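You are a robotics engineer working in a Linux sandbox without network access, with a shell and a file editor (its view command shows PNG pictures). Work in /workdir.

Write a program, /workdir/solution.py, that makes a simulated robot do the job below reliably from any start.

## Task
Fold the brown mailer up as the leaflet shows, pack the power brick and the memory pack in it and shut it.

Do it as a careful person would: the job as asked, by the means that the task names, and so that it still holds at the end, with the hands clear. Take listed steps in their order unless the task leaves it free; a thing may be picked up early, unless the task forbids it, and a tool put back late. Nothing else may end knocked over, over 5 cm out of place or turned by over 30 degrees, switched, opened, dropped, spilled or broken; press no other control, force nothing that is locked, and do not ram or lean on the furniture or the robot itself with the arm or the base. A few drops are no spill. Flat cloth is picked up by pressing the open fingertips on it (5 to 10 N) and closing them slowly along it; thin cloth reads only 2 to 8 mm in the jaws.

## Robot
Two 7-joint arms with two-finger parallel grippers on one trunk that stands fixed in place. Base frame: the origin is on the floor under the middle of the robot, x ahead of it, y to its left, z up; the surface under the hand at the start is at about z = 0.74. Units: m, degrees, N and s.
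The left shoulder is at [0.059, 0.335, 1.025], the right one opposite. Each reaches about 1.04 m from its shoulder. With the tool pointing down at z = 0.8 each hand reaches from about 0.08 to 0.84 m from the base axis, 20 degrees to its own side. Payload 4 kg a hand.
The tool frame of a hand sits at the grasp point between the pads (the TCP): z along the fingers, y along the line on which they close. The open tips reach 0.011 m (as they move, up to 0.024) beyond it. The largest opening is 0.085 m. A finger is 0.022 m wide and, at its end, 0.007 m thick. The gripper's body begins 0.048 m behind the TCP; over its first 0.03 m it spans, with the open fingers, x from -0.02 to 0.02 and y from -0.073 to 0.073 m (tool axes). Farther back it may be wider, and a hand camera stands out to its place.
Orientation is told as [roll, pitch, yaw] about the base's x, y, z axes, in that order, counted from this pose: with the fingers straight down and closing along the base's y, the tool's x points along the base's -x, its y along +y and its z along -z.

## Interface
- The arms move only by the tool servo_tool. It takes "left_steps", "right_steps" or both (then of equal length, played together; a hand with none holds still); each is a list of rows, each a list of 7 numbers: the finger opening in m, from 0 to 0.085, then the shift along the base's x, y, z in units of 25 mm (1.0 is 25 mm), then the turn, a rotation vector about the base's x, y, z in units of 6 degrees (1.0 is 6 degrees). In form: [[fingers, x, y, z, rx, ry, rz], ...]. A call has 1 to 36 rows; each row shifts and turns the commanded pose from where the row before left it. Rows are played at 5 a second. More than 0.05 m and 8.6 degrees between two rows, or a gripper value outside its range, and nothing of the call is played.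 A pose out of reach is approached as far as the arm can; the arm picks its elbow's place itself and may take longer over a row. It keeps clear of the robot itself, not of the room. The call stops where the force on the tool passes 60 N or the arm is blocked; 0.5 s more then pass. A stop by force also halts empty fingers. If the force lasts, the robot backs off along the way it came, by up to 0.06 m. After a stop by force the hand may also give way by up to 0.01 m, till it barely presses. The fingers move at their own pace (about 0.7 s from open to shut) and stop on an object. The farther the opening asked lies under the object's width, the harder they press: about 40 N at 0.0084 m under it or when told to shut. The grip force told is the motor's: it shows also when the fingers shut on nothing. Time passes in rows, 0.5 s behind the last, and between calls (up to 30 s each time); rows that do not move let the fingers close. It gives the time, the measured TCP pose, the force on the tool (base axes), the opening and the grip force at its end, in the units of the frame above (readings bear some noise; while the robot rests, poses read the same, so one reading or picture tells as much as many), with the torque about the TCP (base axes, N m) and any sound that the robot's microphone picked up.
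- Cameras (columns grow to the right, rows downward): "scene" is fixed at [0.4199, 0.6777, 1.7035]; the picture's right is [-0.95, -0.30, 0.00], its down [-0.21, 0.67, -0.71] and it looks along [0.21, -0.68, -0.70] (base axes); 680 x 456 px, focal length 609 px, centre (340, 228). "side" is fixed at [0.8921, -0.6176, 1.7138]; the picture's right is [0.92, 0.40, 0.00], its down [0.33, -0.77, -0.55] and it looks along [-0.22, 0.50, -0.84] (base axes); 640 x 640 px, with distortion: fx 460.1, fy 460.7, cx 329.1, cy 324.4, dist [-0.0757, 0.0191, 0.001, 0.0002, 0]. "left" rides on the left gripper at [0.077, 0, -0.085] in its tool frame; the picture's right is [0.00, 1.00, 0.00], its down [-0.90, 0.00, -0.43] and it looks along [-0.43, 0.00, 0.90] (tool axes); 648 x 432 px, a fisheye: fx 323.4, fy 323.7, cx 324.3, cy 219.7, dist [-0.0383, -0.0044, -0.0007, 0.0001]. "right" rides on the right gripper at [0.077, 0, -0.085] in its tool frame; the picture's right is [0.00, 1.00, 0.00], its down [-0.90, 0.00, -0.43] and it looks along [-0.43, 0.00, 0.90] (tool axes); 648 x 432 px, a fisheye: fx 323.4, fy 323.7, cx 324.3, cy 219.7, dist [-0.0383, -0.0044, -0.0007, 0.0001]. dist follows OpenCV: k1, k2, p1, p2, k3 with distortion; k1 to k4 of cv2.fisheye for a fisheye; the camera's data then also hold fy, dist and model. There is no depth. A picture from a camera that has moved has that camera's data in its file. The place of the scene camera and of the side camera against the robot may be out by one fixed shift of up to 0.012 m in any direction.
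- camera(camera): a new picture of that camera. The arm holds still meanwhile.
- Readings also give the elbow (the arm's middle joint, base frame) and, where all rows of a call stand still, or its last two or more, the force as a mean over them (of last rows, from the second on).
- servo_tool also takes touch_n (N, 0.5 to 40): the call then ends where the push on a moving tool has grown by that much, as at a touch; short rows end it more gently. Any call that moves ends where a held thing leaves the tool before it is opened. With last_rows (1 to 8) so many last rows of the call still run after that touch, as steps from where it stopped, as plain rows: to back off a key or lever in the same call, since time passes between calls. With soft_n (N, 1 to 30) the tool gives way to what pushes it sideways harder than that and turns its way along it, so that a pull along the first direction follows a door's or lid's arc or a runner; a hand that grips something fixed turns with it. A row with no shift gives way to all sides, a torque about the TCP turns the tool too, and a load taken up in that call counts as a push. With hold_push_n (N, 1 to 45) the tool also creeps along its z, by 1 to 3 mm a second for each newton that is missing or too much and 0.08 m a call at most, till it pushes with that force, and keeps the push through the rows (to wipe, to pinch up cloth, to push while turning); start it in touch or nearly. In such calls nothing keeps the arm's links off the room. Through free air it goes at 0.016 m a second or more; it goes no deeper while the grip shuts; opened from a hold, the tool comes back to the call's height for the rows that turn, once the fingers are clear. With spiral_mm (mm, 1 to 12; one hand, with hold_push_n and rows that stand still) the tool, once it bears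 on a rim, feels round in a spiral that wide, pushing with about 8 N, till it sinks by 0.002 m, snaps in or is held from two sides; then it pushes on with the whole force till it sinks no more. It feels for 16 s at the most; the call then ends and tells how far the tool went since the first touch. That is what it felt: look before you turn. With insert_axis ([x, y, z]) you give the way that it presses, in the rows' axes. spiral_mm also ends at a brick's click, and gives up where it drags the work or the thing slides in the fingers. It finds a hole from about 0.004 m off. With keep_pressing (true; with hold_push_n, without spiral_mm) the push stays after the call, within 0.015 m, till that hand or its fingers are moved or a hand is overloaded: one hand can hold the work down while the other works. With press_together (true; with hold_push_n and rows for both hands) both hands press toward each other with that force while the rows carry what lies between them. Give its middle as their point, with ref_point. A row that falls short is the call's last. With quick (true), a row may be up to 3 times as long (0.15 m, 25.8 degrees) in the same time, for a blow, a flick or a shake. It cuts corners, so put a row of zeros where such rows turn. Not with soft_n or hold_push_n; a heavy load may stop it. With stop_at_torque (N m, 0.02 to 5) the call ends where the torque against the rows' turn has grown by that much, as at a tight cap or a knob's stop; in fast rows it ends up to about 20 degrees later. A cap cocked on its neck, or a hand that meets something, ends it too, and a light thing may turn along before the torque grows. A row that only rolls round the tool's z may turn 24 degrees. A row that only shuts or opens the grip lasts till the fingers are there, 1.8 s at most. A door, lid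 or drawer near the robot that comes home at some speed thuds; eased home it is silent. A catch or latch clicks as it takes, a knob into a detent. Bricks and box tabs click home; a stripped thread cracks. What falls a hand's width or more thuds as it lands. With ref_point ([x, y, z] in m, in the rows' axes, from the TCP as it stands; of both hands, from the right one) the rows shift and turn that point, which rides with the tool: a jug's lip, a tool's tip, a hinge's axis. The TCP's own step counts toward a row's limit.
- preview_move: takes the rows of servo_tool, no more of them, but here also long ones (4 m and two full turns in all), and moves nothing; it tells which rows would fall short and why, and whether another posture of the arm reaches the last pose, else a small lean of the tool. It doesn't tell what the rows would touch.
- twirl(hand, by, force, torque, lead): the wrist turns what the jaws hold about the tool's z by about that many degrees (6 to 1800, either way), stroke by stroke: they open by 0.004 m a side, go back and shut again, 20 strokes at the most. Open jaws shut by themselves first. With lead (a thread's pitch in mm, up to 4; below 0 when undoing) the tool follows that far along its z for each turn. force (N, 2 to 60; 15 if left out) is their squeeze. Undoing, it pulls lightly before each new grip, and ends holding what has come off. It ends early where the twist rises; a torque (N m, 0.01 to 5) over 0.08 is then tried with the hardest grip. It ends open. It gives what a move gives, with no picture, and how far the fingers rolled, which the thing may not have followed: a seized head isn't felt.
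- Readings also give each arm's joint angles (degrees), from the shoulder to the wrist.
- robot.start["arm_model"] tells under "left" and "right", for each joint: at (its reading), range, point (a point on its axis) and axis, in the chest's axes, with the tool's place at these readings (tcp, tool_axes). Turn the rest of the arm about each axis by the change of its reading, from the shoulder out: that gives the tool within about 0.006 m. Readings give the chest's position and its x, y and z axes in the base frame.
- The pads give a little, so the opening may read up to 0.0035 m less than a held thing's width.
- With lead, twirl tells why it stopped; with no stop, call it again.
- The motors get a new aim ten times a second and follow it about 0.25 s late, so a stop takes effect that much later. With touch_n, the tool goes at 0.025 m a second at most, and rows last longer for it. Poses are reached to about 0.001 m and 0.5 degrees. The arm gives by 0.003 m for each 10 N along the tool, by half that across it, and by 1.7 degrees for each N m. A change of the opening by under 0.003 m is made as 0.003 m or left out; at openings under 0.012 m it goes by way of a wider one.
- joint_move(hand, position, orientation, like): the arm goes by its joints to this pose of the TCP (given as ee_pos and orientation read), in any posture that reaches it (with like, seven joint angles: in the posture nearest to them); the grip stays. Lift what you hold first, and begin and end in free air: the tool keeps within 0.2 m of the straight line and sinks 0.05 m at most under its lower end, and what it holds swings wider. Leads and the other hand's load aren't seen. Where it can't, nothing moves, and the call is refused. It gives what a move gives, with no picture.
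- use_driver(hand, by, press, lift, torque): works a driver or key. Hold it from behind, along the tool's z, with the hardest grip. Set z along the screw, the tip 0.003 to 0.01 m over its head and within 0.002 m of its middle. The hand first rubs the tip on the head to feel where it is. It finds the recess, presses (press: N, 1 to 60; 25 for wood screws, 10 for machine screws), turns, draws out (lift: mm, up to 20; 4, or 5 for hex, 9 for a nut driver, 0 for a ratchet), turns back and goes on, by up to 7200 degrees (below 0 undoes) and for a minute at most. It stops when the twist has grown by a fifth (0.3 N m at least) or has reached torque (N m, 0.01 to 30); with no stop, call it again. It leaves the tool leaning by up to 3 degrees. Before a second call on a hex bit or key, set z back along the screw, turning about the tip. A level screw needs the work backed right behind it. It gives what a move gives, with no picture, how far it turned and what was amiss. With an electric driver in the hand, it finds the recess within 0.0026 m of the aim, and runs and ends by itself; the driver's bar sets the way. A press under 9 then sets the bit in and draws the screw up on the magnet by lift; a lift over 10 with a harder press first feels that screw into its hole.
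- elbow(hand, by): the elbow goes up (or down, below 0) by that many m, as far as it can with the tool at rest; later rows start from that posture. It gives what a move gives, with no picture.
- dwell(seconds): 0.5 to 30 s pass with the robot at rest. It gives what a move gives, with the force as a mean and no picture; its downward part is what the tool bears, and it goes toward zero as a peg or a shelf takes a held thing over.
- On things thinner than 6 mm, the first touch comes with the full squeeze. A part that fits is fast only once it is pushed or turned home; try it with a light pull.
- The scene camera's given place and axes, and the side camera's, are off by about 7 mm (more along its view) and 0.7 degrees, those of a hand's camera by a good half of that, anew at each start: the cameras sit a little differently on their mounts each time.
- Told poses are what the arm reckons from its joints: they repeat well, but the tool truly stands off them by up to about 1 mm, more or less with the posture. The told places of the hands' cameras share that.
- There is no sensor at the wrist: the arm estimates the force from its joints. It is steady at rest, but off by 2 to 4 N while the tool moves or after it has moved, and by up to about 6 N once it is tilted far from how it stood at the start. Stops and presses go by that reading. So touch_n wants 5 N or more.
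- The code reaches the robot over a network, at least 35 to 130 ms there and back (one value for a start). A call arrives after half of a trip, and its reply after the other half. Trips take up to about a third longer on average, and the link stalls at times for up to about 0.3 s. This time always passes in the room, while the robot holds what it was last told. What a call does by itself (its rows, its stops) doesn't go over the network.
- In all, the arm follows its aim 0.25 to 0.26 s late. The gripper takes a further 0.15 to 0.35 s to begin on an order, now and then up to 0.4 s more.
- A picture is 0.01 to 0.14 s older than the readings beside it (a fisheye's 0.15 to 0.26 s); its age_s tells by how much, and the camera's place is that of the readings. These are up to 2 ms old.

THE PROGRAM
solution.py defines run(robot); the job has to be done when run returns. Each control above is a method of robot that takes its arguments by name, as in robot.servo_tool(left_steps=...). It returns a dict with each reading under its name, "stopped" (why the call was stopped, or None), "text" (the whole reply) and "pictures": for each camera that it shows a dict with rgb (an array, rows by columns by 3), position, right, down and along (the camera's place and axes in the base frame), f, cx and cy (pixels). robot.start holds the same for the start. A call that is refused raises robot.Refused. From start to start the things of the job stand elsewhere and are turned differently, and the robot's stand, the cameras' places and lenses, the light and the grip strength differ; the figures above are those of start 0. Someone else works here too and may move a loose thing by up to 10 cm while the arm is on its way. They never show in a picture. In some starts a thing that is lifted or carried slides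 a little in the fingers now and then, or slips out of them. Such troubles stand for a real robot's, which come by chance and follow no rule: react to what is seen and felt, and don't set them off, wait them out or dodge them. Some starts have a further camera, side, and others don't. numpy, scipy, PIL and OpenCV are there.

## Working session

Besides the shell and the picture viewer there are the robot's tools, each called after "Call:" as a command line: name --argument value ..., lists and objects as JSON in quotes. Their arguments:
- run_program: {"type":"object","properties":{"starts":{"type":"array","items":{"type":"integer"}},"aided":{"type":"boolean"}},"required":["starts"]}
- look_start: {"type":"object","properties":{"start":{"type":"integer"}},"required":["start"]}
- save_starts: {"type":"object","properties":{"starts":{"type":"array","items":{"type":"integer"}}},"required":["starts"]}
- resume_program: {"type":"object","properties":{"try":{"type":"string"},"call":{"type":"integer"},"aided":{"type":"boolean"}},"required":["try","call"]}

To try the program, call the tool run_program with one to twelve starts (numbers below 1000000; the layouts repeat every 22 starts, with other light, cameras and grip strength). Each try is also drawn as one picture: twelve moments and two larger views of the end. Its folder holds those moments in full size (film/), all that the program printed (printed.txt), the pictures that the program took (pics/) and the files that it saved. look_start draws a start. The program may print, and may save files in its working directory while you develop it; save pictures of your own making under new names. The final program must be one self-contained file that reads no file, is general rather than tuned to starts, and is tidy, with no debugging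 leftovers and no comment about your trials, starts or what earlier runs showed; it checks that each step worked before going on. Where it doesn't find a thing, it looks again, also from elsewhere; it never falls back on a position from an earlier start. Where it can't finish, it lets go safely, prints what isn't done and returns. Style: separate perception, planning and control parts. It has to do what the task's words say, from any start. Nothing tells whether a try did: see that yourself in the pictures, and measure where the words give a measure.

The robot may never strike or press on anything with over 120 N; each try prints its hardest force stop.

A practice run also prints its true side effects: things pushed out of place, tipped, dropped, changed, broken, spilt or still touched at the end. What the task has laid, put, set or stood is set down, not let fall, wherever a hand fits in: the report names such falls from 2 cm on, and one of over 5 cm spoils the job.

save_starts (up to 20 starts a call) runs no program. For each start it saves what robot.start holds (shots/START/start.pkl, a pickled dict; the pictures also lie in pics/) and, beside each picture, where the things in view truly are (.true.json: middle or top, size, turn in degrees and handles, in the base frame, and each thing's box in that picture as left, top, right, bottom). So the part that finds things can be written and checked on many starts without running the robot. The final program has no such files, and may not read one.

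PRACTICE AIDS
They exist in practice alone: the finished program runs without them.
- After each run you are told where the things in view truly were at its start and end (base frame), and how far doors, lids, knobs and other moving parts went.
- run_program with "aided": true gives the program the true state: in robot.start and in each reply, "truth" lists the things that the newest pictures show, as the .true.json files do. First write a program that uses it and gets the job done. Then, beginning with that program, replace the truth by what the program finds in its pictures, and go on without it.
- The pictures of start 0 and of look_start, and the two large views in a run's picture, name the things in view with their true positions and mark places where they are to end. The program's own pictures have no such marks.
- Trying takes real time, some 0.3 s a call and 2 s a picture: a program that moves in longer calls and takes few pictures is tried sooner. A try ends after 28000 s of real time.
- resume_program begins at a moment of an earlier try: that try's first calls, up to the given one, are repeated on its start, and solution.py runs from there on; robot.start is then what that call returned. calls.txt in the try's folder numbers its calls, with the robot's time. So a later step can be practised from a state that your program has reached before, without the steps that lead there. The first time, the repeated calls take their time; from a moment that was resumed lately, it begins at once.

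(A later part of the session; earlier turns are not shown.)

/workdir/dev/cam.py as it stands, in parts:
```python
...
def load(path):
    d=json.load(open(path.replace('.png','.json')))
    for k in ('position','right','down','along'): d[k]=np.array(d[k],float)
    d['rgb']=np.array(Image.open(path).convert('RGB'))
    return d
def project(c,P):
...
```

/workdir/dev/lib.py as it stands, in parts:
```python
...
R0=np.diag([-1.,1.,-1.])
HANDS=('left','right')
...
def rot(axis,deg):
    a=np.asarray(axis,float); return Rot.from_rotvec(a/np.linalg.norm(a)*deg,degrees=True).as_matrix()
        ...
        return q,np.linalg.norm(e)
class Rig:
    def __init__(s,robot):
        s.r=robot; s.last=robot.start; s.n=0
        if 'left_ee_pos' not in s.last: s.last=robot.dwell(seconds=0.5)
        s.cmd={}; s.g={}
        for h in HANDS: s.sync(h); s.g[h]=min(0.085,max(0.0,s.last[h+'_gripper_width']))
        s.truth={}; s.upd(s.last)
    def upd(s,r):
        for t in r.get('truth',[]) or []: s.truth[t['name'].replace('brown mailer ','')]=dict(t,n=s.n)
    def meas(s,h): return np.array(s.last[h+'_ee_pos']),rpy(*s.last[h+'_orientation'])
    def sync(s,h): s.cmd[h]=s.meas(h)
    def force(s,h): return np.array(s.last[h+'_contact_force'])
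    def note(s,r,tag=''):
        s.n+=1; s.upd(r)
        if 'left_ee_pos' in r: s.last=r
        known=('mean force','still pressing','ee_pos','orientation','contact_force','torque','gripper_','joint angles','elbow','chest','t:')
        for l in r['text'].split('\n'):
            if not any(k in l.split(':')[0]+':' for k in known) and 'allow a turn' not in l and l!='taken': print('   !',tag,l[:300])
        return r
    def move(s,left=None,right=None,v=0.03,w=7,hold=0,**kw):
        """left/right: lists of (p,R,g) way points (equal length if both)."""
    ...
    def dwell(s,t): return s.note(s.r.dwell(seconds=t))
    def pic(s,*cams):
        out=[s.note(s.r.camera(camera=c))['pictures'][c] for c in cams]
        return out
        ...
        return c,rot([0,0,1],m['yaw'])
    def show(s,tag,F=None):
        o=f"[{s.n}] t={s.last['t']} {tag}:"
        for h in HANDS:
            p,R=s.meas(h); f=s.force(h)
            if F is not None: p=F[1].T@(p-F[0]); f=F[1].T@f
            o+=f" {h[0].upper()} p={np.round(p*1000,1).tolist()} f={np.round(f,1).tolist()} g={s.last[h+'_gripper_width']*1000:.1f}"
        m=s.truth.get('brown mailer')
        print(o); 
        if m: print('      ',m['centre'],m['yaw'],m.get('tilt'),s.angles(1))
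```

Call:
run_program --starts '[0]' --aided true

```text
start 0: the program ran to its end; ended at 102 s after 33 calls; force stops 0; side effects: mailer left side is still touched; picture: runs/005_start0/film.png
truly, at the start (base frame, m): brown mailer middle [0.594, -0.115, 0.741], turned -87.0 degrees; power brick middle [0.768, 0.203, 0.752], turned 158.0 degrees; brown mailer inside top [0.598, -0.114, 0.743], turned -87.0 degrees; memory pack middle [0.815, -0.488, 0.749], turned 138.0 degrees; brown mailer right inner wall middle [0.604, -0.326, 0.741], turned to 0.0 degrees (shut 90.0, open 0.0); brown mailer right wall top middle [0.602, -0.289, 0.741], turned to 0.0 degrees (shut 90.0, open 0.0); brown mailer right front ear middle [0.506, -0.246, 0.741], turned to -0.0 degrees (shut 90.0, open 0.0); brown mailer right outer wall middle [0.6, -0.252, 0.741], turned to 0.0 degrees (shut 90.0, open 0.0); brown mailer right back ear middle [0.694, -0.238, 0.741], turned to 0.0 degrees (shut 90.0, open 0.0); brown mailer front wall middle [0.499, -0.119, 0.741], turned to 0.0 degrees (shut 90.0, open 0.0); brown mailer right lid wing middle [0.789, -0.223, 0.741], turned to 0.0 degrees (shut 90.0, open 0.0)
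truly, at the end (base frame, m): brown mailer middle [0.596, -0.116, 0.741], turned -87.0 degrees; power brick middle [0.768, 0.203, 0.752], turned 158.0 degrees; brown mailer inside top [0.6, -0.116, 0.743], turned -87.0 degrees; memory pack middle [0.815, -0.488, 0.749], turned 138.0 degrees; brown mailer left outer wall middle [0.589, 0.022, 0.741], turned to -0.0 degrees (shut 90.0, open 0.0); brown mailer left wall top middle [0.588, 0.059, 0.741], turned to 0.6 degrees (shut 90.0, open 0.0); brown mailer left inner wall middle [0.586, 0.096, 0.742], turned to -0.0 degrees (shut 90.0, open 0.0); brown mailer left front ear middle [0.496, 0.007, 0.742], turned to 0.2 degrees (shut 90.0, open 0.0); brown mailer left back ear middle [0.684, 0.016, 0.742], turned to 0.2 degrees (shut 90.0, open 0.0); brown mailer front wall middle [0.501, -0.12, 0.742], turned to 0.9 degrees (shut 90.0, open 0.0); brown mailer right front ear middle [0.508, -0.248, 0.742], turned to -0.0 degrees (shut 90.0, open 0.0); brown mailer right outer wall middle [0.602, -0.253, 0.742], turned to -0.0 degrees (shut 90.0, open 0.0); brown mailer right wall top middle [0.604, -0.29, 0.742], turned to -0.0 degrees (shut 90.0, open 0.0); brown mailer back wall middle [0.691, -0.111, 0.742], turned to -0.0 degrees (shut 90.0, open 0.0); brown mailer right back ear middle [0.696, -0.239, 0.742], turned to -0.0 degrees (shut 90.0, open 0.0); brown mailer left lid wing middle [0.78, 0.011, 0.742], turned to 0.2 degrees (shut 90.0, open 0.0)
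truly, parts that move: brown mailer right inner wall turns from 90 (shut) to 0 (open) degrees: 0 at the start, 0 to 0 on the way, -0 at the end; brown mailer right wall top turns from 90 (shut) to 0 (open) degrees: 0 at the start, 0 to 0 on the way, -0 at the end; brown mailer right front ear turns from 90 (shut) to 0 (open) degrees: -0 at the start, -0 to -0 on the way, -0 at the end; brown mailer right outer wall turns from 90 (shut) to 0 (open) degrees: 0 at the start, 0 to 0 on the way, -0 at the end; brown mailer right back ear turns from 90 (shut) to 0 (open) degrees: 0 at the start, 0 to 0 on the way, -0 at the end; brown mailer front wall turns from 90 (shut) to 0 (open) degrees: 0 at the start, 0 to 0.9 on the way, 0.9 at the end; brown mailer right lid wing turns from 90 (shut) to 0 (open) degrees: 0 at the start, 0 to 0 on the way, 0 at the end; brown mailer left outer wall turns from 90 (shut) to 0 (open) degrees: 0 at the start, -0.1 to 0 on the way, -0 at the end
.8, -1.6, 2.0] g=0.0
       [0.595, -0.115, 0.741] -87.0 0 BW=-0 FW=1 LBE=0 LFE=0 LIW=-0 LOW=-0 LWT=1 RBE=-0 RFE=-0 RIW=-0 ROW=-0 RWT=-0
[18] t=39.6 release: L p=[-137.4, 0.2, 22.9] f=[-2.9, -5.3, 24.6] g=52.5 R p=[50.0, -139.8, 70.6] f=[-0.7, 0.2, 1.4] g=0.0
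       [0.595, -0.115, 0.741] -87.0 0 BW=-0 FW=1 LBE=0 LFE=0 LIW=-0 LLW=0 LOW=-0 LWT=1 RFE=-0 RIW=-0 ROW=-0 RWT=-0
[19] t=43.1 3s: L p=[-137.4, 0.3, 22.9] f=[-2.8, -5.2, 24.6] g=52.5 R p=[50.0, -139.8, 70.5] f=[-0.8, 0.2, 1.2] g=0.0
       [0.595, -0.115, 0.741] -87.0 0 BW=-0 FW=1 LBE=0 LFE=0 LIW=-0 LLW=0 LOW=-0 LWT=1 RFE=-0 RIW=-0 ROW=-0 RWT=-0
[20] t=46.2 push 125: L p=[-137.3, 0.3, 22.9] f=[-2.8, -5.2, 24.5] g=52.5 R p=[50.1, -42.1, 70.1] f=[0.6, -1.2, 2.0] g=0.0
       [0.595, -0.115, 0.741] -87.0 0 BW=-0 FW=1 LBE=0 LFE=0 LIW=-0 LOW=-0 LWT=1 RBE=-0 RFE=-0 RIW=-0 ROW=-0 RWT=-0
[21] t=48.2 release: L p=[-137.3, 0.4, 22.9] f=[-2.7, -5.1, 24.6] g=52.5 R p=[50.0, -139.3, 70.4] f=[0.7, 1.5, 2.5] g=0.0
       [0.595, -0.115, 0.741] -87.0 0 BW=-0 FW=1 LBE=0 LFE=0 LIW=-0 LLW=0 LOW=-0 LWT=1 RFE=-0 RIW=-0 ROW=-0 RWT=-0
[22] t=51.8 3s: L p=[-137.3, 0.4, 22.9] f=[-2.6, -5.0, 24.4] g=52.5 R p=[50.1, -139.2, 70.3] f=[0.6, 1.5, 2.3] g=0.0
       [0.595, -0.115, 0.741] -87.0 0 BW=-0 FW=1 LBE=0 LFE=0 LIW=-0 LLW=0 LOW=-0 LWT=1 RFE=-0 RIW=-0 ROW=-0 RWT=-0
[23] t=72.4 20s: L p=[-137.0, 0.6, 23.0] f=[-2.2, -4.6, 24.4] g=51.9 R p=[50.1, -139.2, 70.3] f=[0.7, 1.6, 2.4] g=0.0
       [0.596, -0.115, 0.741] -87.0 0 BW=-0 FW=1 LBE=0 LFE=0 LIW=-0 LLW=0 LOW=-0 LWT=1 RFE=-0 RIW=-0 ROW=-0 RWT=-0
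[24] t=76.0 push 150: L p=[-137.0, 0.7, 23.0] f=[-2.3, -4.4, 24.3] g=51.9 R p=[50.6, -30.0, 50.5] f=[-0.3, -0.7, -0.1] g=0.0
       [0.596, -0.115, 0.741] -87.0 0 BW=-0 FW=1 LBE=0 LFE=0 LIW=-0 LOW=-0 LWT=1 RBE=-0 RFE=-0 RIW=-0 ROW=-0 RWT=-0
[27] t=77.8 release: L p=[-136.9, 0.7, 23.0] f=[-2.1, -4.5, 24.2] g=51.9 R p=[50.7, -39.3, 101.3] f=[-0.5, -0.2, -0.7] g=0.0
       [0.596, -0.116, 0.741] -87.0 0 BW=-0 FW=1 LBE=0 LFE=0 LIW=-0 LLW=0 LOW=-0 LWT=1 RBE=-0 RFE=-0 ROW=-0 RWT=-0
[28] t=81.4 3s: L p=[-136.9, 0.7, 23.0] f=[-2.1, -4.5, 24.3] g=51.9 R p=[50.7, -39.5, 101.8] f=[-1.2, 0.6, -1.3] g=0.0
       [0.596, -0.116, 0.741] -87.0 0 BW=-0 FW=1 LBE=0 LFE=0 LIW=-0 LLW=0 LOW=-0 LWT=1 RBE=-0 RFE=-0 ROW=-0 RWT=-0
[29] t=102.0 20s: L p=[-137.1, 0.7, 23.1] f=[-1.8, -4.2, 24.2] g=51.9 R p=[50.7, -39.5, 101.8] f=[-0.9, 0.6, -1.4] g=0.0
       [0.596, -0.116, 0.741] -87.0 0 BW=-0 FW=1 LBE=0 LFE=0 LIW=-0 LLW=0 LOW=-0 LWT=1 RBE=-0 RFE=-0 ROW=-0 RWT=-0
```

```bash
cd /workdir; cat $(ls -d runs/* | tail -1)/printed.txt | cut -c1-150
```

```text
   !  stopped in row 5 (left hand): the force on the tool changed by as much as was asked; the commanded pose now lies on the row's line, as far along
[4] t=11.5 lpress: L p=[-138.1, 0.1, 22.9] f=[-3.8, -6.2, 25.0] g=52.5 R p=[48.6, -150.4, 51.7] f=[-0.8, 1.2, 0.8] g=0.0
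       [0.594, -0.115, 0.741] -87.0 0 BW=-0 FW=0 LBE=0 LFE=0 LIW=-0 LLW=0 LOW=-0 LWT=0 RFE=-0 RIW=-0 ROW=-0 RWT=-0
[5] t=12.7 low: L p=[-138.0, 0.1, 22.9] f=[-3.8, -6.2, 25.0] g=52.5 R p=[48.8, -147.6, 26.0] f=[-0.4, -1.8, 1.2] g=0.0
       [0.594, -0.115, 0.741] -87.0 0 BW=-0 FW=0 LBE=0 LFE=0 LIW=-0 LLW=0 LOW=-0 LWT=0 RFE=-0 RIW=-0 ROW=-0 RWT=-0
[6] t=14.7 edge: L p=[-137.9, 0.2, 22.9] f=[-3.6, -5.9, 24.9] g=52.5 R p=[48.9, -139.7, 25.9] f=[-0.9, -2.6, 0.9] g=0.0
       [0.595, -0.115, 0.742] -87.0 0 BW=-0 FW=0 LBE=0 LFE=0 LIW=-0 LLW=0 LOW=-0 LWT=0 RFE=-0 RIW=-0 ROW=-0 RWT=-0
[8] t=17.7 30: L p=[-137.9, 0.3, 22.9] f=[-3.6, -5.8, 25.0] g=52.5 R p=[48.7, -130.5, 56.6] f=[1.3, -1.5, 0.9] g=0.0
       [0.595, -0.115, 0.741] -87.0 0 BW=-0 FW=1 LBE=0 LFE=0 LIW=-0 LLW=0 LOW=-0 LWT=0 RFE=-0 RIW=-0 ROW=-0 RWT=-0
[10] t=19.8 45: L p=[-137.8, 0.3, 22.9] f=[-3.5, -5.8, 25.0] g=52.5 R p=[48.7, -119.4, 69.3] f=[0.0, -1.6, -0.4] g=0.0
       [0.595, -0.115, 0.741] -87.0 0 BW=-0 FW=1 LBE=0 LFE=0 LIW=-0 LLW=0 LOW=-0 LWT=1 RFE=-0 RIW=-0 ROW=-0 RWT=-0
[11] t=21.5 push 70: L p=[-137.8, 0.4, 22.9] f=[-3.4, -5.8, 24.9] g=52.5 R p=[49.1, -91.0, 71.0] f=[-2.4, -1.5, 0.9] g=0.0
       [0.595, -0.115, 0.741] -87.0 0 BW=-0 FW=1 LBE=0 LFE=0 LIW=-0 LLW=0 LOW=-0 LWT=1 RFE=-0 RIW=-0 ROW=-0 RWT=-0
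[12] t=23.1 release: L p=[-137.8, 0.4, 22.9] f=[-3.3, -5.8, 24.9] g=52.5 R p=[49.2, -140.0, 70.7] f=[0.1, 1.2, 2.0] g=0.0
       [0.595, -0.115, 0.741] -87.0 0 BW=-0 FW=1 LBE=0 LFE=0 LIW=-0 LLW=0 LOW=-0 LWT=1 RFE=-0 RIW=-0 ROW=-0 RWT=-0
[13] t=26.7 3s: L p=[-137.7, 0.3, 22.9] f=[-3.3, -5.7, 24.8] g=52.5 R p=[49.3, -140.0, 70.7] f=[-0.1, 1.4, 1.8] g=0.0
       [0.595, -0.115, 0.741] -87.0 0 BW=-0 FW=1 LBE=0 LFE=0 LIW=-0 LLW=0 LOW=-0 LWT=1 RFE=-0 RIW=-0 ROW=-0 RWT=-0
[14] t=29.2 push 90: L p=[-137.7, 0.4, 22.9] f=[-3.2, -5.6, 24.8] g=52.5 R p=[48.8, -73.6, 70.8] f=[-0.1, -2.2, -0.8] g=0.0
       [0.595, -0.115, 0.741] -87.0 0 BW=-0 FW=1 LBE=0 LFE=0 LIW=-0 LLW=0 LOW=-0 LWT=1 RFE=-0 RIW=-0 ROW=-0 RWT=-0
[15] t=31.0 release: L p=[-137.7, 0.4, 22.9] f=[-3.1, -5.6, 24.8] g=52.5 R p=[49.2, -140.0, 70.8] f=[1.1, 2.4, -0.2] g=0.0
       [0.595, -0.115, 0.741] -87.0 0 BW=-0 FW=1 LBE=0 LFE=0 LIW=-0 LLW=0 LOW=-0 LWT=1 RFE=-0 RIW=-0 ROW=-0 RWT=-0
[16] t=34.8 3s: L p=[-137.6, 0.5, 22.9] f=[-3.1, -5.5, 24.7] g=52.5 R p=[49.3, -140.0, 70.7] f=[1.1, 2.5, -0.2] g=0.0
       [0.595, -0.115, 0.741] -87.0 0 BW=-0 FW=1 LBE=0 LFE=0 LIW=-0 LLW=0 LOW=-0 LWT=1 RFE=-0 RIW=-0 ROW=-0 RWT=-0
[17] t=37.6 push 110: L p=[-137.6, 0.5, 22.9] f=[-2.9, -5.4, 24.7] g=52.5 R p=[49.8, -57.1, 70.8] f=[-1.8, -1.6, 2.0] g=0.0
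       [0.595, -0.115, 0.741] -87.0 0 BW=-0 FW=1 LBE=0 LFE=0 LIW=-0 LOW=-0 LWT=1 RBE=-0 RFE=-0 RIW=-0 ROW=-0 RWT=-0
[18] t=39.6 release: L p=[-137.4, 0.2, 22.9] f=[-2.9, -5.3, 24.6] g=52.5 R p=[50.0, -139.8, 70.6] f=[-0.7, 0.2, 1.4] g=0.0
       [0.595, -0.115, 0.741] -87.0 0 BW=-0 FW=1 LBE=0 LFE=0 LIW=-0 LLW=0 LOW=-0 LWT=1 RFE=-0 RIW=-0 ROW=-0 RWT=-0
[19] t=43.1 3s: L p=[-137.4, 0.3, 22.9] f=[-2.8, -5.2, 24.6] g=52.5 R p=[50.0, -139.8, 70.5] f=[-0.8, 0.2, 1.2] g=0.0
       [0.595, -0.115, 0.741] -87.0 0 BW=-0 FW=1 LBE=0 LFE=0 LIW=-0 LLW=0 LOW=-0 LWT=1 RFE=-0 RIW=-0 ROW=-0 RWT=-0
[20] t=46.2 push 125: L p=[-137.3, 0.3, 22.9] f=[-2.8, -5.2, 24.5] g=52.5 R p=[50.1, -42.1, 70.1] f=[0.6, -1.2, 2.0] g=0.0
       [0.595, -0.115, 0.741] -87.0 0 BW=-0 FW=1 LBE=0 LFE=0 LIW=-0 LOW=-0 LWT=1 RBE=-0 RFE=-0 RIW=-0 ROW=-0 RWT=-0
[21] t=48.2 release: L p=[-137.3, 0.4, 22.9] f=[-2.7, -5.1, 24.6] g=52.5 R p=[50.0, -139.3, 70.4] f=[0.7, 1.5, 2.5] g=0.0
       [0.595, -0.115, 0.741] -87.0 0 BW=-0 FW=1 LBE=0 LFE=0 LIW=-0 LLW=0 LOW=-0 LWT=1 RFE=-0 RIW=-0 ROW=-0 RWT=-0
[22] t=51.8 3s: L p=[-137.3, 0.4, 22.9] f=[-2.6, -5.0, 24.4] g=52.5 R p=[50.1, -139.2, 70.3] f=[0.6, 1.5, 2.3] g=0.0
       [0.595, -0.115, 0.741] -87.0 0 BW=-0 FW=1 LBE=0 LFE=0 LIW=-0 LLW=0 LOW=-0 LWT=1 RFE=-0 RIW=-0 ROW=-0 RWT=-0
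[23] t=72.4 20s: L p=[-137.0, 0.6, 23.0] f=[-2.2, -4.6, 24.4] g=51.9 R p=[50.1, -139.2, 70.3] f=[0.7, 1.6, 2.4] g=0.0
       [0.596, -0.115, 0.741] -87.0 0 BW=-0 FW=1 LBE=0 LFE=0 LIW=-0 LLW=0 LOW=-0 LWT=1 RFE=-0 RIW=-0 ROW=-0 RWT=-0
[24] t=76.0 push 150: L p=[-137.0, 0.7, 23.0] f=[-2.3, -4.4, 24.3] g=51.9 R p=[50.6, -30.0, 50.5] f=[-0.3, -0.7, -0.1] g=0.0
       [0.596, -0.115, 0.741] -87.0 0 BW=-0 FW=1 LBE=0 LFE=0 LIW=-0 LOW=-0 LWT=1 RBE=-0 RFE=-0 RIW=-0 ROW=-0 RWT=-0
[27] t=77.8 release: L p=[-136.9, 0.7, 23.0] f=[-2.1, -4.5, 24.2] g=51.9 R p=[50.7, -39.3, 101.3] f=[-0.5, -0.2, -0.7] g=0.0
       [0.596, -0.116, 0.741] -87.0 0 BW=-0 FW=1 LBE=0 LFE=0 LIW=-0 LLW=0 LOW=-0 LWT=1 RBE=-0 RFE=-0 ROW=-0 RWT=-0
[28] t=81.4 3s: L p=[-136.9, 0.7, 23.0] f=[-2.1, -4.5, 24.3] g=51.9 R p=[50.7, -39.5, 101.8] f=[-1.2, 0.6, -1.3] g=0.0
       [0.596, -0.116, 0.741] -87.0 0 BW=-0 FW=1 LBE=0 LFE=0 LIW=-0 LLW=0 LOW=-0 LWT=1 RBE=-0 RFE=-0 ROW=-0 RWT=-0
[29] t=102.0 20s: L p=[-137.1, 0.7, 23.1] f=[-1.8, -4.2, 24.2] g=51.9 R p=[50.7, -39.5, 101.8] f=[-0.9, 0.6, -1.4] g=0.0
       [0.596, -0.116, 0.741] -87.0 0 BW=-0 FW=1 LBE=0 LFE=0 LIW=-0 LLW=0 LOW=-0 LWT=1 RBE=-0 RFE=-0 ROW=-0 RWT=-0
```

```bash
cd /workdir; python3 - <<'E'
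s=open('dev/lib.py').read()
s=s.replace("class Rig:\n","_log=open('log.txt','w') if '/runs/' in os.getcwd() else None\ndef print(*a):\n    import builtins; builtins.print(*a,file=_log,flush=True)\nclass Rig:\n")
s=s.replace("print('   !',tag,l[:300])","print('   !',tag,l[:110] if 'stopped' in l else l[:250])")
i=s.index("    def show(s,tag")
s=s[:i]+'''    def show(s,tag,F=None,hands=HANDS,only=None):
        o=f"[{s.n}] {s.last['t']:.0f}s {tag}:"
        J=lambda v,k=1:','.join(f'{x:.{k}f}' for x in v)
        for h in hands:
            p,R=s.meas(h); f=s.force(h)
            if F is not None: p=F[1].T@(p-F[0]); f=F[1].T@f
            o+=f" {h[0].upper()}({J(p*1000)}) f({J(f,0)}) g{s.last[h+'_gripper_width']*1000:.0f}"
        m=s.truth.get('brown mailer')
        ab=lambda n:''.join(w[0] for w in n.split()).upper() if ' ' in n else n
        a=' '.join(f"{ab(n)}={t['now']:.0f}" for n,t in sorted(s.truth.items()) if 'now' in t and t['n']==s.n and abs(t['now'])>1.5)
        if m and F is not None: o+=f" M({J(F[1].T@(np.array(m['centre'])-F[0])*1000,0)};{m['yaw']:.0f},{m.get('tilt')})"
        print(o,a)
'''
open('dev/lib.py','w').write(s)
E
cat > dev/last.sh <<'E'
#!/bin/bash
d=$(ls -d /workdir/runs/* | sort -V | tail -1); echo $d $(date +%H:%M); cat $d/log.txt | cut -c1-260 | tail -${1:-80}
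E
chmod +x dev/last.sh
cat > dev/mont.py <<'E'
import sys,glob,re
from PIL import Image
# mont.py [run] N : montage of the last N pictures
runs=sorted(glob.glob('/workdir/runs/*'),key=lambda p:int(p.split('/')[-1].split('_')[0]))
a=sys.argv[1:]
d=runs[-1]
if a and a[0].startswith('r'): d=glob.glob('/workdir/runs/%03d_*'%int(a[0][1:]))[0]; a=a[1:]
fs=sorted(glob.glob(d+'/pics/*.png'),key=lambda p:int(p.split('/')[-1].split('_')[0]))
sel=fs[-int(a[0]):] if len(a)==1 else [fs[int(i)] for i in a]
print([f.split('/')[-1] for f in sel])
n=len(sel); c=1 if n==1 else 2 if n<=4 else 3; r=(n+c-1)//c
M=Image.new('RGB',(c*648,r*440))
for i,f in enumerate(sel):
    im=Image.open(f)
    if 'side' in f or 'scene' in f:
        sys.path.insert(0,'/workdir/dev'); import cam,numpy as np,os
        cc=cam.load(f); P=[float(x) for x in os.environ.get('AT','0.6,-0.11,0.8').split(',')]
        u,v=cam.project(cc,P); k=cc['f']/np.linalg.norm(cc['position']-P)*0.3
        im=im.crop((int(u-k),int(v-k*0.68),int(u+k),int(v+k*0.68))).resize((648,440),Image.BICUBIC)
    M.paste(im,((i%c)*648,(i//c)*440))
M.save('/workdir/view/a.png')
E
cat > solution.py <<'E'
import sys; sys.path.insert(0,'/workdir/dev')
from lib import *
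from lib import print
def run(robot):
    g=Rig(robot); F=(np.array([0.5945,-0.115,0.74]),rot([0,0,1],-87.4))
    W=lambda x,y,z: F[0]+F[1]@np.array([x,y,z])/1000
    O=lambda a: F[1]@rot([0,0,1],a+180)@R0
    S=lambda t:g.show(t,F,['right'])
    g.move(right=[(W(50,-147,26),O(90),None)],hold=2);S('low'); g.sync('right')
    g.move(right=[(W(50,-147,24),O(90),None)],hold=2);S('low')
    g.move(right=[(W(50,-129.4-11+2,24),None,None)],v=0.002,hold=2);S('edge')
    L=66
    arc=lambda t:(W(50,-61.4-L*np.cos(np.radians(t))-11,24+L*np.sin(np.radians(t))*0.9),None,None)
    g.move(right=[arc(t) for t in range(3,31,3)],hold=2); S('30')
    g.move(right=[arc(t) for t in range(33,46,3)],hold=2); S('45')
    if g.truth['front wall']['now']<20: return
    def push(t,h=45):
        t=np.radians(t); return (W(50,-61.4-h/np.tan(t)-11-1.3,24+h),None,None)
    for t in (70,90,110,125):
        g.move(right=[push(t)],v=0.01,hold=2); S(f'push {t}')
        g.move(right=[(W(50,-120,69),None,None)],v=0.02,hold=2); S('release')
        g.dwell(3); S('3s')
    g.dwell(20); S('20s')
    g.move(right=[push(125),push(150,25)],v=0.01,hold=2); S(f'push 150')
    g.pic('side','left')
    g.move(right=[(W(50,-90,100),None,None)],v=0.02,hold=2); S('release')
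    g.dwell(3); S('3s')
    g.dwell(20); S('20s')
    g.pic('right','scene')
E
```

```text
(no output)
```

Call:
resume_program --try "005_start0" --call 4 --aided true

```text
start 0: the program ran to its end; ended at 21 s after 5 calls; force stops 0; side effects: mailer left side is still touched; picture: runs/006_start0/film.png
truly, at the start (base frame, m): brown mailer middle [0.594, -0.115, 0.741], turned -87.0 degrees; power brick middle [0.768, 0.203, 0.752], turned 158.0 degrees; brown mailer inside top [0.598, -0.114, 0.743], turned -87.0 degrees; memory pack middle [0.815, -0.488, 0.749], turned 138.0 degrees; brown mailer right inner wall middle [0.604, -0.326, 0.741], turned to 0.0 degrees (shut 90.0, open 0.0); brown mailer right wall top middle [0.602, -0.289, 0.741], turned to 0.0 degrees (shut 90.0, open 0.0); brown mailer right front ear middle [0.506, -0.246, 0.741], turned to -0.0 degrees (shut 90.0, open 0.0); brown mailer right outer wall middle [0.6, -0.252, 0.741], turned to 0.0 degrees (shut 90.0, open 0.0); brown mailer right back ear middle [0.694, -0.238, 0.741], turned to 0.0 degrees (shut 90.0, open 0.0); brown mailer front wall middle [0.499, -0.119, 0.741], turned to 0.0 degrees (shut 90.0, open 0.0); brown mailer right lid wing middle [0.789, -0.223, 0.741], turned to 0.0 degrees (shut 90.0, open 0.0)
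truly, at the end (base frame, m): brown mailer middle [0.599, -0.115, 0.742], turned -86.0 degrees; power brick middle [0.768, 0.203, 0.752], turned 158.0 degrees; brown mailer inside top [0.603, -0.115, 0.743], turned -86.0 degrees; memory pack middle [0.815, -0.488, 0.749], turned 138.0 degrees; brown mailer left outer wall middle [0.59, 0.022, 0.741], turned to 0.0 degrees (shut 90.0, open 0.0); brown mailer left wall top middle [0.587, 0.059, 0.741], turned to 0.6 degrees (shut 90.0, open 0.0); brown mailer left inner wall middle [0.585, 0.096, 0.742], turned to -0.0 degrees (shut 90.0, open 0.0); brown mailer front wall middle [0.504, -0.121, 0.742], turned to 0.4 degrees (shut 90.0, open 0.0); brown mailer left front ear middle [0.496, 0.006, 0.742], turned to 0.8 degrees (shut 90.0, open 0.0); brown mailer left back ear middle [0.684, 0.018, 0.742], turned to 0.8 degrees (shut 90.0, open 0.0); brown mailer right front ear middle [0.513, -0.249, 0.742], turned to -0.1 degrees (shut 90.0, open 0.0); brown mailer right outer wall middle [0.607, -0.253, 0.742], turned to 0.2 degrees (shut 90.0, open 0.0); brown mailer back wall middle [0.694, -0.109, 0.742], turned to -0.0 degrees (shut 90.0, open 0.0); brown mailer right wall top middle [0.61, -0.29, 0.742], turned to -0.3 degrees (shut 90.0, open 0.0); brown mailer left lid wing middle [0.781, 0.014, 0.742], turned to 1.0 degrees (shut 90.0, open 0.0); brown mailer right inner wall middle [0.612, -0.327, 0.742], turned to -0.3 degrees (shut 90.0, open 0.0)
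truly, parts that move: brown mailer right inner wall turns from 90 (shut) to 0 (open) degrees: 0 at the start, -0.3 to 0 on the way, -0.3 at the end; brown mailer right wall top turns from 90 (shut) to 0 (open) degrees: 0 at the start, -0.3 to 0 on the way, -0.3 at the end; brown mailer right front ear turns from 90 (shut) to 0 (open) degrees: -0 at the start, -0.1 to -0 on the way, -0.1 at the end; brown mailer right outer wall turns from 90 (shut) to 0 (open) degrees: 0 at the start, 0 to 0.2 on the way, 0.2 at the end; brown mailer right back ear turns from 90 (shut) to 0 (open) degrees: 0 at the start, 0 to 0 on the way, 0 at the end; brown mailer front wall turns from 90 (shut) to 0 (open) degrees: 0 at the start, 0 to 0.4 on the way, 0.4 at the end; brown mailer right lid wing turns from 90 (shut) to 0 (open) degrees: 0 at the start, 0 to 0 on the way, 0 at the end; brown mailer left outer wall turns from 90 (shut) to 0 (open) degrees: 0 at the start, -0.1 to 0 on the way, 0 at the end
```

```bash
cd /workdir; dev/last.sh; python3 dev/mont.py 4
```

```text
/workdir/runs/006_start0 00:07
[1] 13s low: R(50.1,-146.9,26.4) f(-2,-2,1) g0 M(-0,-0,1;-87,0) 
[2] 14s low: R(49.9,-146.9,23.6) f(1,-0,0) g0 M(-0,-0,1;-87,0) 
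[3] 16s edge: R(50.7,-139.3,23.9) f(0,-4,0) g0 M(0,0,1;-87,0) 
[4] 19s 30: R(49.8,-129.4,53.1) f(-1,-0,0) g0 M(0,4,2;-86,0) 
[5] 21s 45: R(50.2,-118.9,66.0) f(-1,-2,1) g0 M(0,4,2;-86,0) 
[]Traceback (most recent call last):
    fh = fp.fileno()
         ^^^^^^^^^
AttributeError: '_idat' object has no attribute 'fileno'

During handling of the above exception, another exception occurred:

Traceback (most recent call last):
  File "/workdir/dev/mont.py", line 21, in <module>
    M.save('/workdir/view/a.png')
    ~~~~~~^^^^^^^^^^^^^^^^^^^^^^^
ValueError: cannot write empty image
```

```bash
cd /workdir; cat > solution.py <<'E'
import sys; sys.path.insert(0,'/workdir/dev')
from lib import *
from lib import print
def run(robot):
    g=Rig(robot); F=(np.array([0.5945,-0.115,0.74]),rot([0,0,1],-87.4))
    W=lambda x,y,z: F[0]+F[1]@np.array([x,y,z])/1000
    O=lambda a: F[1]@rot([0,0,1],a+180)@R0
    S=lambda t:g.show(t,F,['right'])
    g.move(right=[(W(50,-147,26),O(90),None)],hold=2);S('low'); g.sync('right')
    g.move(right=[(W(50,-147,24),O(90),None)],hold=2);S('low')
    g.move(right=[(W(50,-129.4-11+2,24),None,None)],v=0.002,hold=2);S('edge')
    L=66
    arc=lambda t:(W(50,-61.4-L*np.cos(np.radians(t))-11,24+L*np.sin(np.radians(t))),None,None)
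    for t in range(3,46,3):
        g.move(right=[arc(t)]); S(f'{t} {g.truth["front wall"]["now"]}')
        if t in(3,15): g.pic('right','left')
E
```

```text
(no output)
```

Call:
resume_program --try "005_start0" --call 4 --aided true

```text
start 0: the program ran to its end; ended at 28 s after 22 calls; force stops 0; side effects: mailer left side is still touched; picture: runs/007_start0/film.png
truly, at the start (base frame, m): brown mailer middle [0.594, -0.115, 0.741], turned -87.0 degrees; power brick middle [0.768, 0.203, 0.752], turned 158.0 degrees; brown mailer inside top [0.598, -0.114, 0.743], turned -87.0 degrees; memory pack middle [0.815, -0.488, 0.749], turned 138.0 degrees; brown mailer right inner wall middle [0.604, -0.326, 0.741], turned to 0.0 degrees (shut 90.0, open 0.0); brown mailer right wall top middle [0.602, -0.289, 0.741], turned to 0.0 degrees (shut 90.0, open 0.0); brown mailer right front ear middle [0.506, -0.246, 0.741], turned to -0.0 degrees (shut 90.0, open 0.0); brown mailer right outer wall middle [0.6, -0.252, 0.741], turned to 0.0 degrees (shut 90.0, open 0.0); brown mailer right back ear middle [0.694, -0.238, 0.741], turned to 0.0 degrees (shut 90.0, open 0.0); brown mailer front wall middle [0.499, -0.119, 0.741], turned to 0.0 degrees (shut 90.0, open 0.0); brown mailer right lid wing middle [0.789, -0.223, 0.741], turned to 0.0 degrees (shut 90.0, open 0.0)
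truly, at the end (base frame, m): brown mailer middle [0.597, -0.115, 0.742], turned -87.0 degrees; power brick middle [0.768, 0.203, 0.752], turned 158.0 degrees; brown mailer inside top [0.601, -0.115, 0.743], turned -87.0 degrees; memory pack middle [0.815, -0.488, 0.749], turned 138.0 degrees; brown mailer left outer wall middle [0.589, 0.022, 0.741], turned to 0.0 degrees (shut 90.0, open 0.0); brown mailer left wall top middle [0.587, 0.059, 0.741], turned to 0.6 degrees (shut 90.0, open 0.0); brown mailer left inner wall middle [0.585, 0.096, 0.742], turned to -0.0 degrees (shut 90.0, open 0.0); brown mailer front wall middle [0.502, -0.12, 0.742], turned to 0.7 degrees (shut 90.0, open 0.0); brown mailer left front ear middle [0.496, 0.007, 0.742], turned to 1.0 degrees (shut 90.0, open 0.0); brown mailer left back ear middle [0.684, 0.017, 0.742], turned to 1.0 degrees (shut 90.0, open 0.0); brown mailer right front ear middle [0.51, -0.248, 0.742], turned to -0.0 degrees (shut 90.0, open 0.0); brown mailer right outer wall middle [0.604, -0.253, 0.742], turned to -0.0 degrees (shut 90.0, open 0.0); brown mailer back wall middle [0.692, -0.11, 0.742], turned to 0.1 degrees (shut 90.0, open 0.0); brown mailer right wall top middle [0.606, -0.29, 0.742], turned to -0.2 degrees (shut 90.0, open 0.0); brown mailer left lid wing middle [0.78, 0.012, 0.742], turned to 1.1 degrees (shut 90.0, open 0.0); brown mailer right inner wall middle [0.608, -0.327, 0.742], turned to -0.1 degrees (shut 90.0, open 0.0)
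truly, parts that move: brown mailer right inner wall turns from 90 (shut) to 0 (open) degrees: 0 at the start, -0.1 to 0 on the way, -0.1 at the end; brown mailer right wall top turns from 90 (shut) to 0 (open) degrees: 0 at the start, -0.2 to 0 on the way, -0.2 at the end; brown mailer right front ear turns from 90 (shut) to 0 (open) degrees: -0 at the start, -0 to -0 on the way, -0 at the end; brown mailer right outer wall turns from 90 (shut) to 0 (open) degrees: 0 at the start, 0 to 0 on the way, -0 at the end; brown mailer right back ear turns from 90 (shut) to 0 (open) degrees: 0 at the start, 0 to 0 on the way, 0 at the end; brown mailer front wall turns from 90 (shut) to 0 (open) degrees: 0 at the start, 0 to 3.8 on the way, 0.7 at the end; brown mailer right lid wing turns from 90 (shut) to 0 (open) degrees: 0 at the start, 0 to 0 on the way, 0 at the end; brown mailer left outer wall turns from 90 (shut) to 0 (open) degrees: 0 at the start, -0.1 to 3.3 on the way, 0 at the end
```

```bash
cd /workdir; dev/last.sh; python3 dev/mont.py 4
```

```text
/workdir/runs/007_start0 00:09
[1] 13s low: R(50.1,-146.9,26.4) f(-2,-2,1) g0 M(-0,-0,1;-87,0) 
[2] 14s low: R(49.9,-146.9,23.6) f(1,-0,0) g0 M(-0,-0,1;-87,0) 
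[3] 16s edge: R(50.5,-139.9,23.9) f(1,-4,2) g0 M(0,0,1;-87,0) 
[4] 17s 3 1.1: R(50.5,-139.8,26.6) f(0,-5,-1) g0 M(0,0,2;-87,1) 
[7] 18s 6 1.9: R(50.3,-139.3,30.0) f(0,-2,-1) g0 M(0,0,4;-87,1) FW=2
[8] 18s 9 2.4: R(49.9,-139.0,33.1) f(-0,-3,-1) g0 M(0,1,5;-87,2) FW=2 LBE=2 LFE=2 LLW=2 LOW=2
[9] 19s 12 3.1: R(50.1,-137.8,37.3) f(0,-3,-2) g0 M(0,1,6;-87,3) FW=3 LBE=3 LFE=2 LLW=2 LOW=3
[10] 20s 15 3.8: R(49.7,-137.6,40.2) f(-0,-3,-0) g0 M(0,2,7;-87,3) FW=4 LBE=3 LFE=3 LLW=3 LOW=3
[13] 21s 18 0.7: R(49.9,-134.8,44.5) f(-2,-2,1) g0 M(0,2,2;-87,0) 
[14] 22s 21 0.7: R(50.3,-133.4,47.3) f(1,-1,-0) g0 M(0,2,2;-87,0) 
[15] 23s 24 0.7: R(49.8,-132.3,50.9) f(2,0,0) g0 M(0,2,2;-87,0) 
[16] 24s 27 0.7: R(50.2,-130.7,53.8) f(-2,0,-0) g0 M(0,2,2;-87,0) 
[17] 24s 30 0.7: R(50.3,-129.1,57.2) f(-0,-2,1) g0 M(0,2,2;-87,0) 
[18] 25s 33 0.7: R(49.5,-127.0,60.2) f(-0,-2,-0) g0 M(0,2,2;-87,0) 
[19] 26s 36 0.7: R(50.2,-125.6,62.3) f(-2,-2,-1) g0 M(0,2,2;-87,0) 
[20] 27s 39 0.7: R(50.2,-123.8,65.0) f(-1,-1,0) g0 M(0,2,2;-87,0) 
[21] 28s 42 0.7: R(50.3,-120.6,68.1) f(-0,-1,0) g0 M(0,2,2;-87,0) 
[22] 28s 45 0.7: R(49.4,-119.1,70.0) f(-0,-1,0) g0 M(0,2,2;-87,0) 
['011_right.png', '012_left.png', '018_right.png', '019_left.png']
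```

```bash
cd /workdir; cat > solution.py <<'E'
import sys; sys.path.insert(0,'/workdir/dev')
from lib import *
from lib import print
def run(robot):
    g=Rig(robot); F=(np.array([0.5945,-0.115,0.74]),rot([0,0,1],-87.4))
    W=lambda x,y,z: F[0]+F[1]@np.array([x,y,z])/1000
    O=lambda a: F[1]@rot([0,0,1],a+180)@R0
    S=lambda t:g.show(t,F,['right'])
    g.move(left=[(W(-137,0,40),O(180),0.05),(W(-50,25,40),O(110),0.07)]); g.sync('left')
    g.move(left=[(W(-50,25,26),None,None)],hold=2); g.sync('left');g.show('l',F)
    g.move(left=[(W(-50,25,14),None,None)],hold=2,v=0.004); g.show('lpress',F)
    g.move(right=[(W(40,-147,26),O(90),None)],hold=2);S('low'); g.sync('right')
    g.move(right=[(W(40,-147,24),O(90),None)],hold=2);S('low')
    g.move(right=[(W(40,-129.4-11+2,24),None,None)],v=0.002,hold=2);S('edge')
    L=66
    arc=lambda t:(W(40,-61.4-L*np.cos(np.radians(t))-11,24+L*np.sin(np.radians(t))),None,None)
    for t in range(5,46,5):
        g.move(right=[arc(t-2.5),arc(t)]); S(f'{t} {g.truth["front wall"]["now"]}')
    if g.truth['front wall']['now']<20: return
    def push(t,h=45):
        t=np.radians(t); return (W(40,-61.4-h/np.tan(t)-11-1.3,24+h),None,None)
    for t in (70,90,110):
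        g.move(right=[push(t)],v=0.01,hold=2); S(f'push {t}')
        g.move(right=[(W(40,-120,55),None,None)],v=0.02,hold=2); S('release')
        g.dwell(3); S('3s')
    g.dwell(20); S('20s')
    g.pic('right','scene','left','side')
E
```

```text
(no output)
```

Call:
resume_program --try "005_start0" --call 4 --aided true

```text
start 0: the program ran to its end; ended at 32 s after 15 calls; force stops 0; side effects: mailer is still touched; picture: runs/008_start0/film.png
truly, at the start (base frame, m): brown mailer middle [0.594, -0.115, 0.741], turned -87.0 degrees; power brick middle [0.768, 0.203, 0.752], turned 158.0 degrees; brown mailer inside top [0.598, -0.114, 0.743], turned -87.0 degrees; memory pack middle [0.815, -0.488, 0.749], turned 138.0 degrees; brown mailer right inner wall middle [0.604, -0.326, 0.741], turned to 0.0 degrees (shut 90.0, open 0.0); brown mailer right wall top middle [0.602, -0.289, 0.741], turned to 0.0 degrees (shut 90.0, open 0.0); brown mailer right front ear middle [0.506, -0.246, 0.741], turned to -0.0 degrees (shut 90.0, open 0.0); brown mailer right outer wall middle [0.6, -0.252, 0.741], turned to 0.0 degrees (shut 90.0, open 0.0); brown mailer right back ear middle [0.694, -0.238, 0.741], turned to 0.0 degrees (shut 90.0, open 0.0); brown mailer front wall middle [0.499, -0.119, 0.741], turned to 0.0 degrees (shut 90.0, open 0.0); brown mailer right lid wing middle [0.789, -0.223, 0.741], turned to 0.0 degrees (shut 90.0, open 0.0)
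truly, at the end (base frame, m): brown mailer middle [0.596, -0.115, 0.741], turned -87.0 degrees; power brick middle [0.768, 0.203, 0.752], turned 158.0 degrees; brown mailer inside top [0.6, -0.115, 0.743], turned -87.0 degrees; memory pack middle [0.815, -0.488, 0.749], turned 138.0 degrees; brown mailer front wall middle [0.501, -0.12, 0.742], turned to 1.1 degrees (shut 90.0, open 0.0); brown mailer back wall middle [0.692, -0.11, 0.741], turned to 0.0 degrees (shut 90.0, open 0.0); brown mailer left outer wall middle [0.589, 0.022, 0.742], turned to 0.0 degrees (shut 90.0, open 0.0); brown mailer left back ear middle [0.684, 0.017, 0.742], turned to 0.0 degrees (shut 90.0, open 0.0); brown mailer right front ear middle [0.509, -0.248, 0.742], turned to 0.0 degrees (shut 90.0, open 0.0); brown mailer left wall top middle [0.587, 0.059, 0.742], turned to 0.5 degrees (shut 90.0, open 0.0); brown mailer left front ear middle [0.496, 0.007, 0.742], turned to 0.0 degrees (shut 90.0, open 0.0); brown mailer left inner wall middle [0.585, 0.096, 0.742], turned to -0.0 degrees (shut 90.0, open 0.0); brown mailer right outer wall middle [0.603, -0.253, 0.741], turned to 0.0 degrees (shut 90.0, open 0.0); brown mailer lid middle [0.785, -0.106, 0.742], turned to -0.0 degrees (shut 90.0, open 0.0); brown mailer left lid wing middle [0.78, 0.012, 0.742], turned to 0.0 degrees (shut 90.0, open 0.0); brown mailer right back ear middle [0.697, -0.238, 0.742], turned to 0.0 degrees (shut 90.0, open 0.0)
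truly, parts that move: brown mailer right inner wall turns from 90 (shut) to 0 (open) degrees: 0 at the start, 0 to 0 on the way, -0 at the end; brown mailer right wall top turns from 90 (shut) to 0 (open) degrees: 0 at the start, 0 to 0 on the way, -0 at the end; brown mailer right front ear turns from 90 (shut) to 0 (open) degrees: -0 at the start, -0 to -0 on the way, 0 at the end; brown mailer right outer wall turns from 90 (shut) to 0 (open) degrees: 0 at the start, 0 to 0 on the way, 0 at the end; brown mailer right back ear turns from 90 (shut) to 0 (open) degrees: 0 at the start, 0 to 0 on the way, 0 at the end; brown mailer front wall turns from 90 (shut) to 0 (open) degrees: 0 at the start, 0 to 1.1 on the way, 1.1 at the end; brown mailer right lid wing turns from 90 (shut) to 0 (open) degrees: 0 at the start, 0 to 0 on the way, 0 at the end; brown mailer left outer wall turns from 90 (shut) to 0 (open) degrees: 0 at the start, 0 to 0 on the way, 0 at the end
```

```bash
cd /workdir; dev/last.sh; python3 dev/mont.py 4
```

```text
/workdir/runs/008_start0 00:11
[2] 16s l: L(-50.2,25.3,25.5) f(1,1,-2) g70 R(48.8,-150.7,51.3) f(-2,0,0) g0 M(-0,-0,1;-87,0) 
[3] 17s lpress: L(-49.6,25.7,18.8) f(-0,-1,7) g71 R(48.7,-150.9,51.4) f(-2,0,0) g0 M(-0,-0,1;-87,0) 
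[4] 18s low: R(40.5,-146.5,25.9) f(-2,-1,0) g0 M(-0,-0,1;-87,0) 
[5] 20s low: R(39.2,-147.1,24.4) f(1,-0,2) g0 M(-0,-0,1;-87,0) 
[6] 22s edge: R(39.6,-139.3,24.1) f(1,-4,1) g0 M(0,0,1;-87,0) 
[7] 23s 5 1.1: R(39.6,-139.6,29.0) f(1,0,1) g0 M(0,1,1;-87,0) 
[8] 25s 10 1.1: R(39.7,-137.2,34.9) f(0,-1,-0) g0 M(0,1,1;-87,0) 
[9] 26s 15 1.1: R(39.3,-135.4,41.4) f(-1,-2,-2) g0 M(0,1,1;-87,0) 
[10] 27s 20 1.1: R(39.4,-134.1,46.4) f(-1,1,1) g0 M(0,1,1;-87,0) 
[11] 28s 25 1.1: R(39.5,-132.1,51.2) f(-2,-1,-1) g0 M(0,1,1;-87,0) 
[12] 29s 30 1.1: R(39.5,-129.5,56.6) f(2,-1,-1) g0 M(0,1,1;-87,0) 
[13] 30s 35 1.1: R(39.3,-126.4,61.6) f(0,-2,-1) g0 M(0,1,1;-87,0) 
[14] 31s 40 1.1: R(39.3,-122.8,65.9) f(-0,-1,-1) g0 M(0,1,1;-87,0) 
[15] 32s 45 1.1: R(39.1,-119.0,71.0) f(-0,1,0) g0 M(0,1,1;-87,0) 
[]Traceback (most recent call last):
    fh = fp.fileno()
         ^^^^^^^^^
AttributeError: '_idat' object has no attribute 'fileno'

During handling of the above exception, another exception occurred:

Traceback (most recent call last):
  File "/workdir/dev/mont.py", line 21, in <module>
    M.save('/workdir/view/a.png')
    ~~~~~~^^^^^^^^^^^^^^^^^^^^^^^
ValueError: cannot write empty image
```

```bash
cd /workdir; python3 - <<'E'
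s=open('solution.py').read()
s=s.replace("g.move(left=[(W(-50,25,14),None,None)],hold=2,v=0.004); g.show('lpress',F)","g.move(left=[(W(-50,25,19),None,None)],v=0.004); g.move(left=[(None,None,None)],hold=5,hold_push_n=35,keep_pressing=True); g.show('lpress',F)")
s=s.replace("-129.4-11+2,24","-129.4-11+5,24").replace("L=66","L=63")
s=s.replace("for t in range(5,46,5):\n        g.move(right=[arc(t-2.5),arc(t)])","for t in (2,4,6,9,12,16,20,25,30,35,40,45):\n        g.move(right=[arc(t)],v=0.001)")
open('solution.py','w').write(s)
s=open('dev/mont.py').read()
s=s.replace("n=len(sel);","if not sel: sys.exit()\nn=len(sel);")
open('dev/mont.py','w').write(s)
E
```

```text
(no output)
```

Call:
resume_program --try "005_start0" --call 4 --aided true

```text
start 0: the program ran to its end; ended at 43 s after 19 calls; force stops 0; side effects: mailer is still touched; picture: runs/009_start0/film.png
truly, at the start (base frame, m): brown mailer middle [0.594, -0.115, 0.741], turned -87.0 degrees; power brick middle [0.768, 0.203, 0.752], turned 158.0 degrees; brown mailer inside top [0.598, -0.114, 0.743], turned -87.0 degrees; memory pack middle [0.815, -0.488, 0.749], turned 138.0 degrees; brown mailer right inner wall middle [0.604, -0.326, 0.741], turned to 0.0 degrees (shut 90.0, open 0.0); brown mailer right wall top middle [0.602, -0.289, 0.741], turned to 0.0 degrees (shut 90.0, open 0.0); brown mailer right front ear middle [0.506, -0.246, 0.741], turned to -0.0 degrees (shut 90.0, open 0.0); brown mailer right outer wall middle [0.6, -0.252, 0.741], turned to 0.0 degrees (shut 90.0, open 0.0); brown mailer right back ear middle [0.694, -0.238, 0.741], turned to 0.0 degrees (shut 90.0, open 0.0); brown mailer front wall middle [0.499, -0.119, 0.741], turned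 to 0.0 degrees (shut 90.0, open 0.0); brown mailer right lid wing middle [0.789, -0.223, 0.741], turned to 0.0 degrees (shut 90.0, open 0.0)
truly, at the end (base frame, m): brown mailer middle [0.597, -0.116, 0.741], turned -87.0 degrees; power brick middle [0.768, 0.203, 0.752], turned 158.0 degrees; brown mailer inside top [0.601, -0.116, 0.743], turned -87.0 degrees; memory pack middle [0.815, -0.488, 0.749], turned 138.0 degrees; brown mailer front wall middle [0.502, -0.121, 0.742], turned to 0.3 degrees (shut 90.0, open 0.0); brown mailer back wall middle [0.693, -0.112, 0.741], turned to 0.0 degrees (shut 90.0, open 0.0); brown mailer left outer wall middle [0.591, 0.021, 0.741], turned to 0.0 degrees (shut 90.0, open 0.0); brown mailer left back ear middle [0.685, 0.016, 0.742], turned to 0.0 degrees (shut 90.0, open 0.0); brown mailer right front ear middle [0.509, -0.248, 0.742], turned to -0.0 degrees (shut 90.0, open 0.0); brown mailer left wall top middle [0.589, 0.059, 0.742], turned to 0.5 degrees (shut 90.0, open 0.0); brown mailer left front ear middle [0.497, 0.007, 0.742], turned to 0.0 degrees (shut 90.0, open 0.0); brown mailer left inner wall middle [0.587, 0.095, 0.742], turned to -0.0 degrees (shut 90.0, open 0.0); brown mailer right outer wall middle [0.604, -0.253, 0.742], turned to 0.1 degrees (shut 90.0, open 0.0); brown mailer lid middle [0.786, -0.107, 0.742], turned to -0.0 degrees (shut 90.0, open 0.0); brown mailer left lid wing middle [0.781, 0.01, 0.742], turned to 0.0 degrees (shut 90.0, open 0.0); brown mailer right back ear middle [0.697, -0.239, 0.742], turned to 0.0 degrees (shut 90.0, open 0.0)
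truly, parts that move: brown mailer right inner wall turns from 90 (shut) to 0 (open) degrees: 0 at the start, 0 to 0 on the way, -0 at the end; brown mailer right wall top turns from 90 (shut) to 0 (open) degrees: 0 at the start, 0 to 0 on the way, -0 at the end; brown mailer right front ear turns from 90 (shut) to 0 (open) degrees: -0 at the start, -0 to -0 on the way, -0 at the end; brown mailer right outer wall turns from 90 (shut) to 0 (open) degrees: 0 at the start, 0 to 0.1 on the way, 0.1 at the end; brown mailer right back ear turns from 90 (shut) to 0 (open) degrees: 0 at the start, 0 to 0 on the way, 0 at the end; brown mailer front wall turns from 90 (shut) to 0 (open) degrees: 0 at the start, 0 to 5.2 on the way, 0.3 at the end; brown mailer right lid wing turns from 90 (shut) to 0 (open) degrees: 0 at the start, 0 to 0 on the way, 0 at the end; brown mailer left outer wall turns from 90 (shut) to 0 (open) degrees: 0 at the start, 0 to 0 on the way, 0 at the end
```

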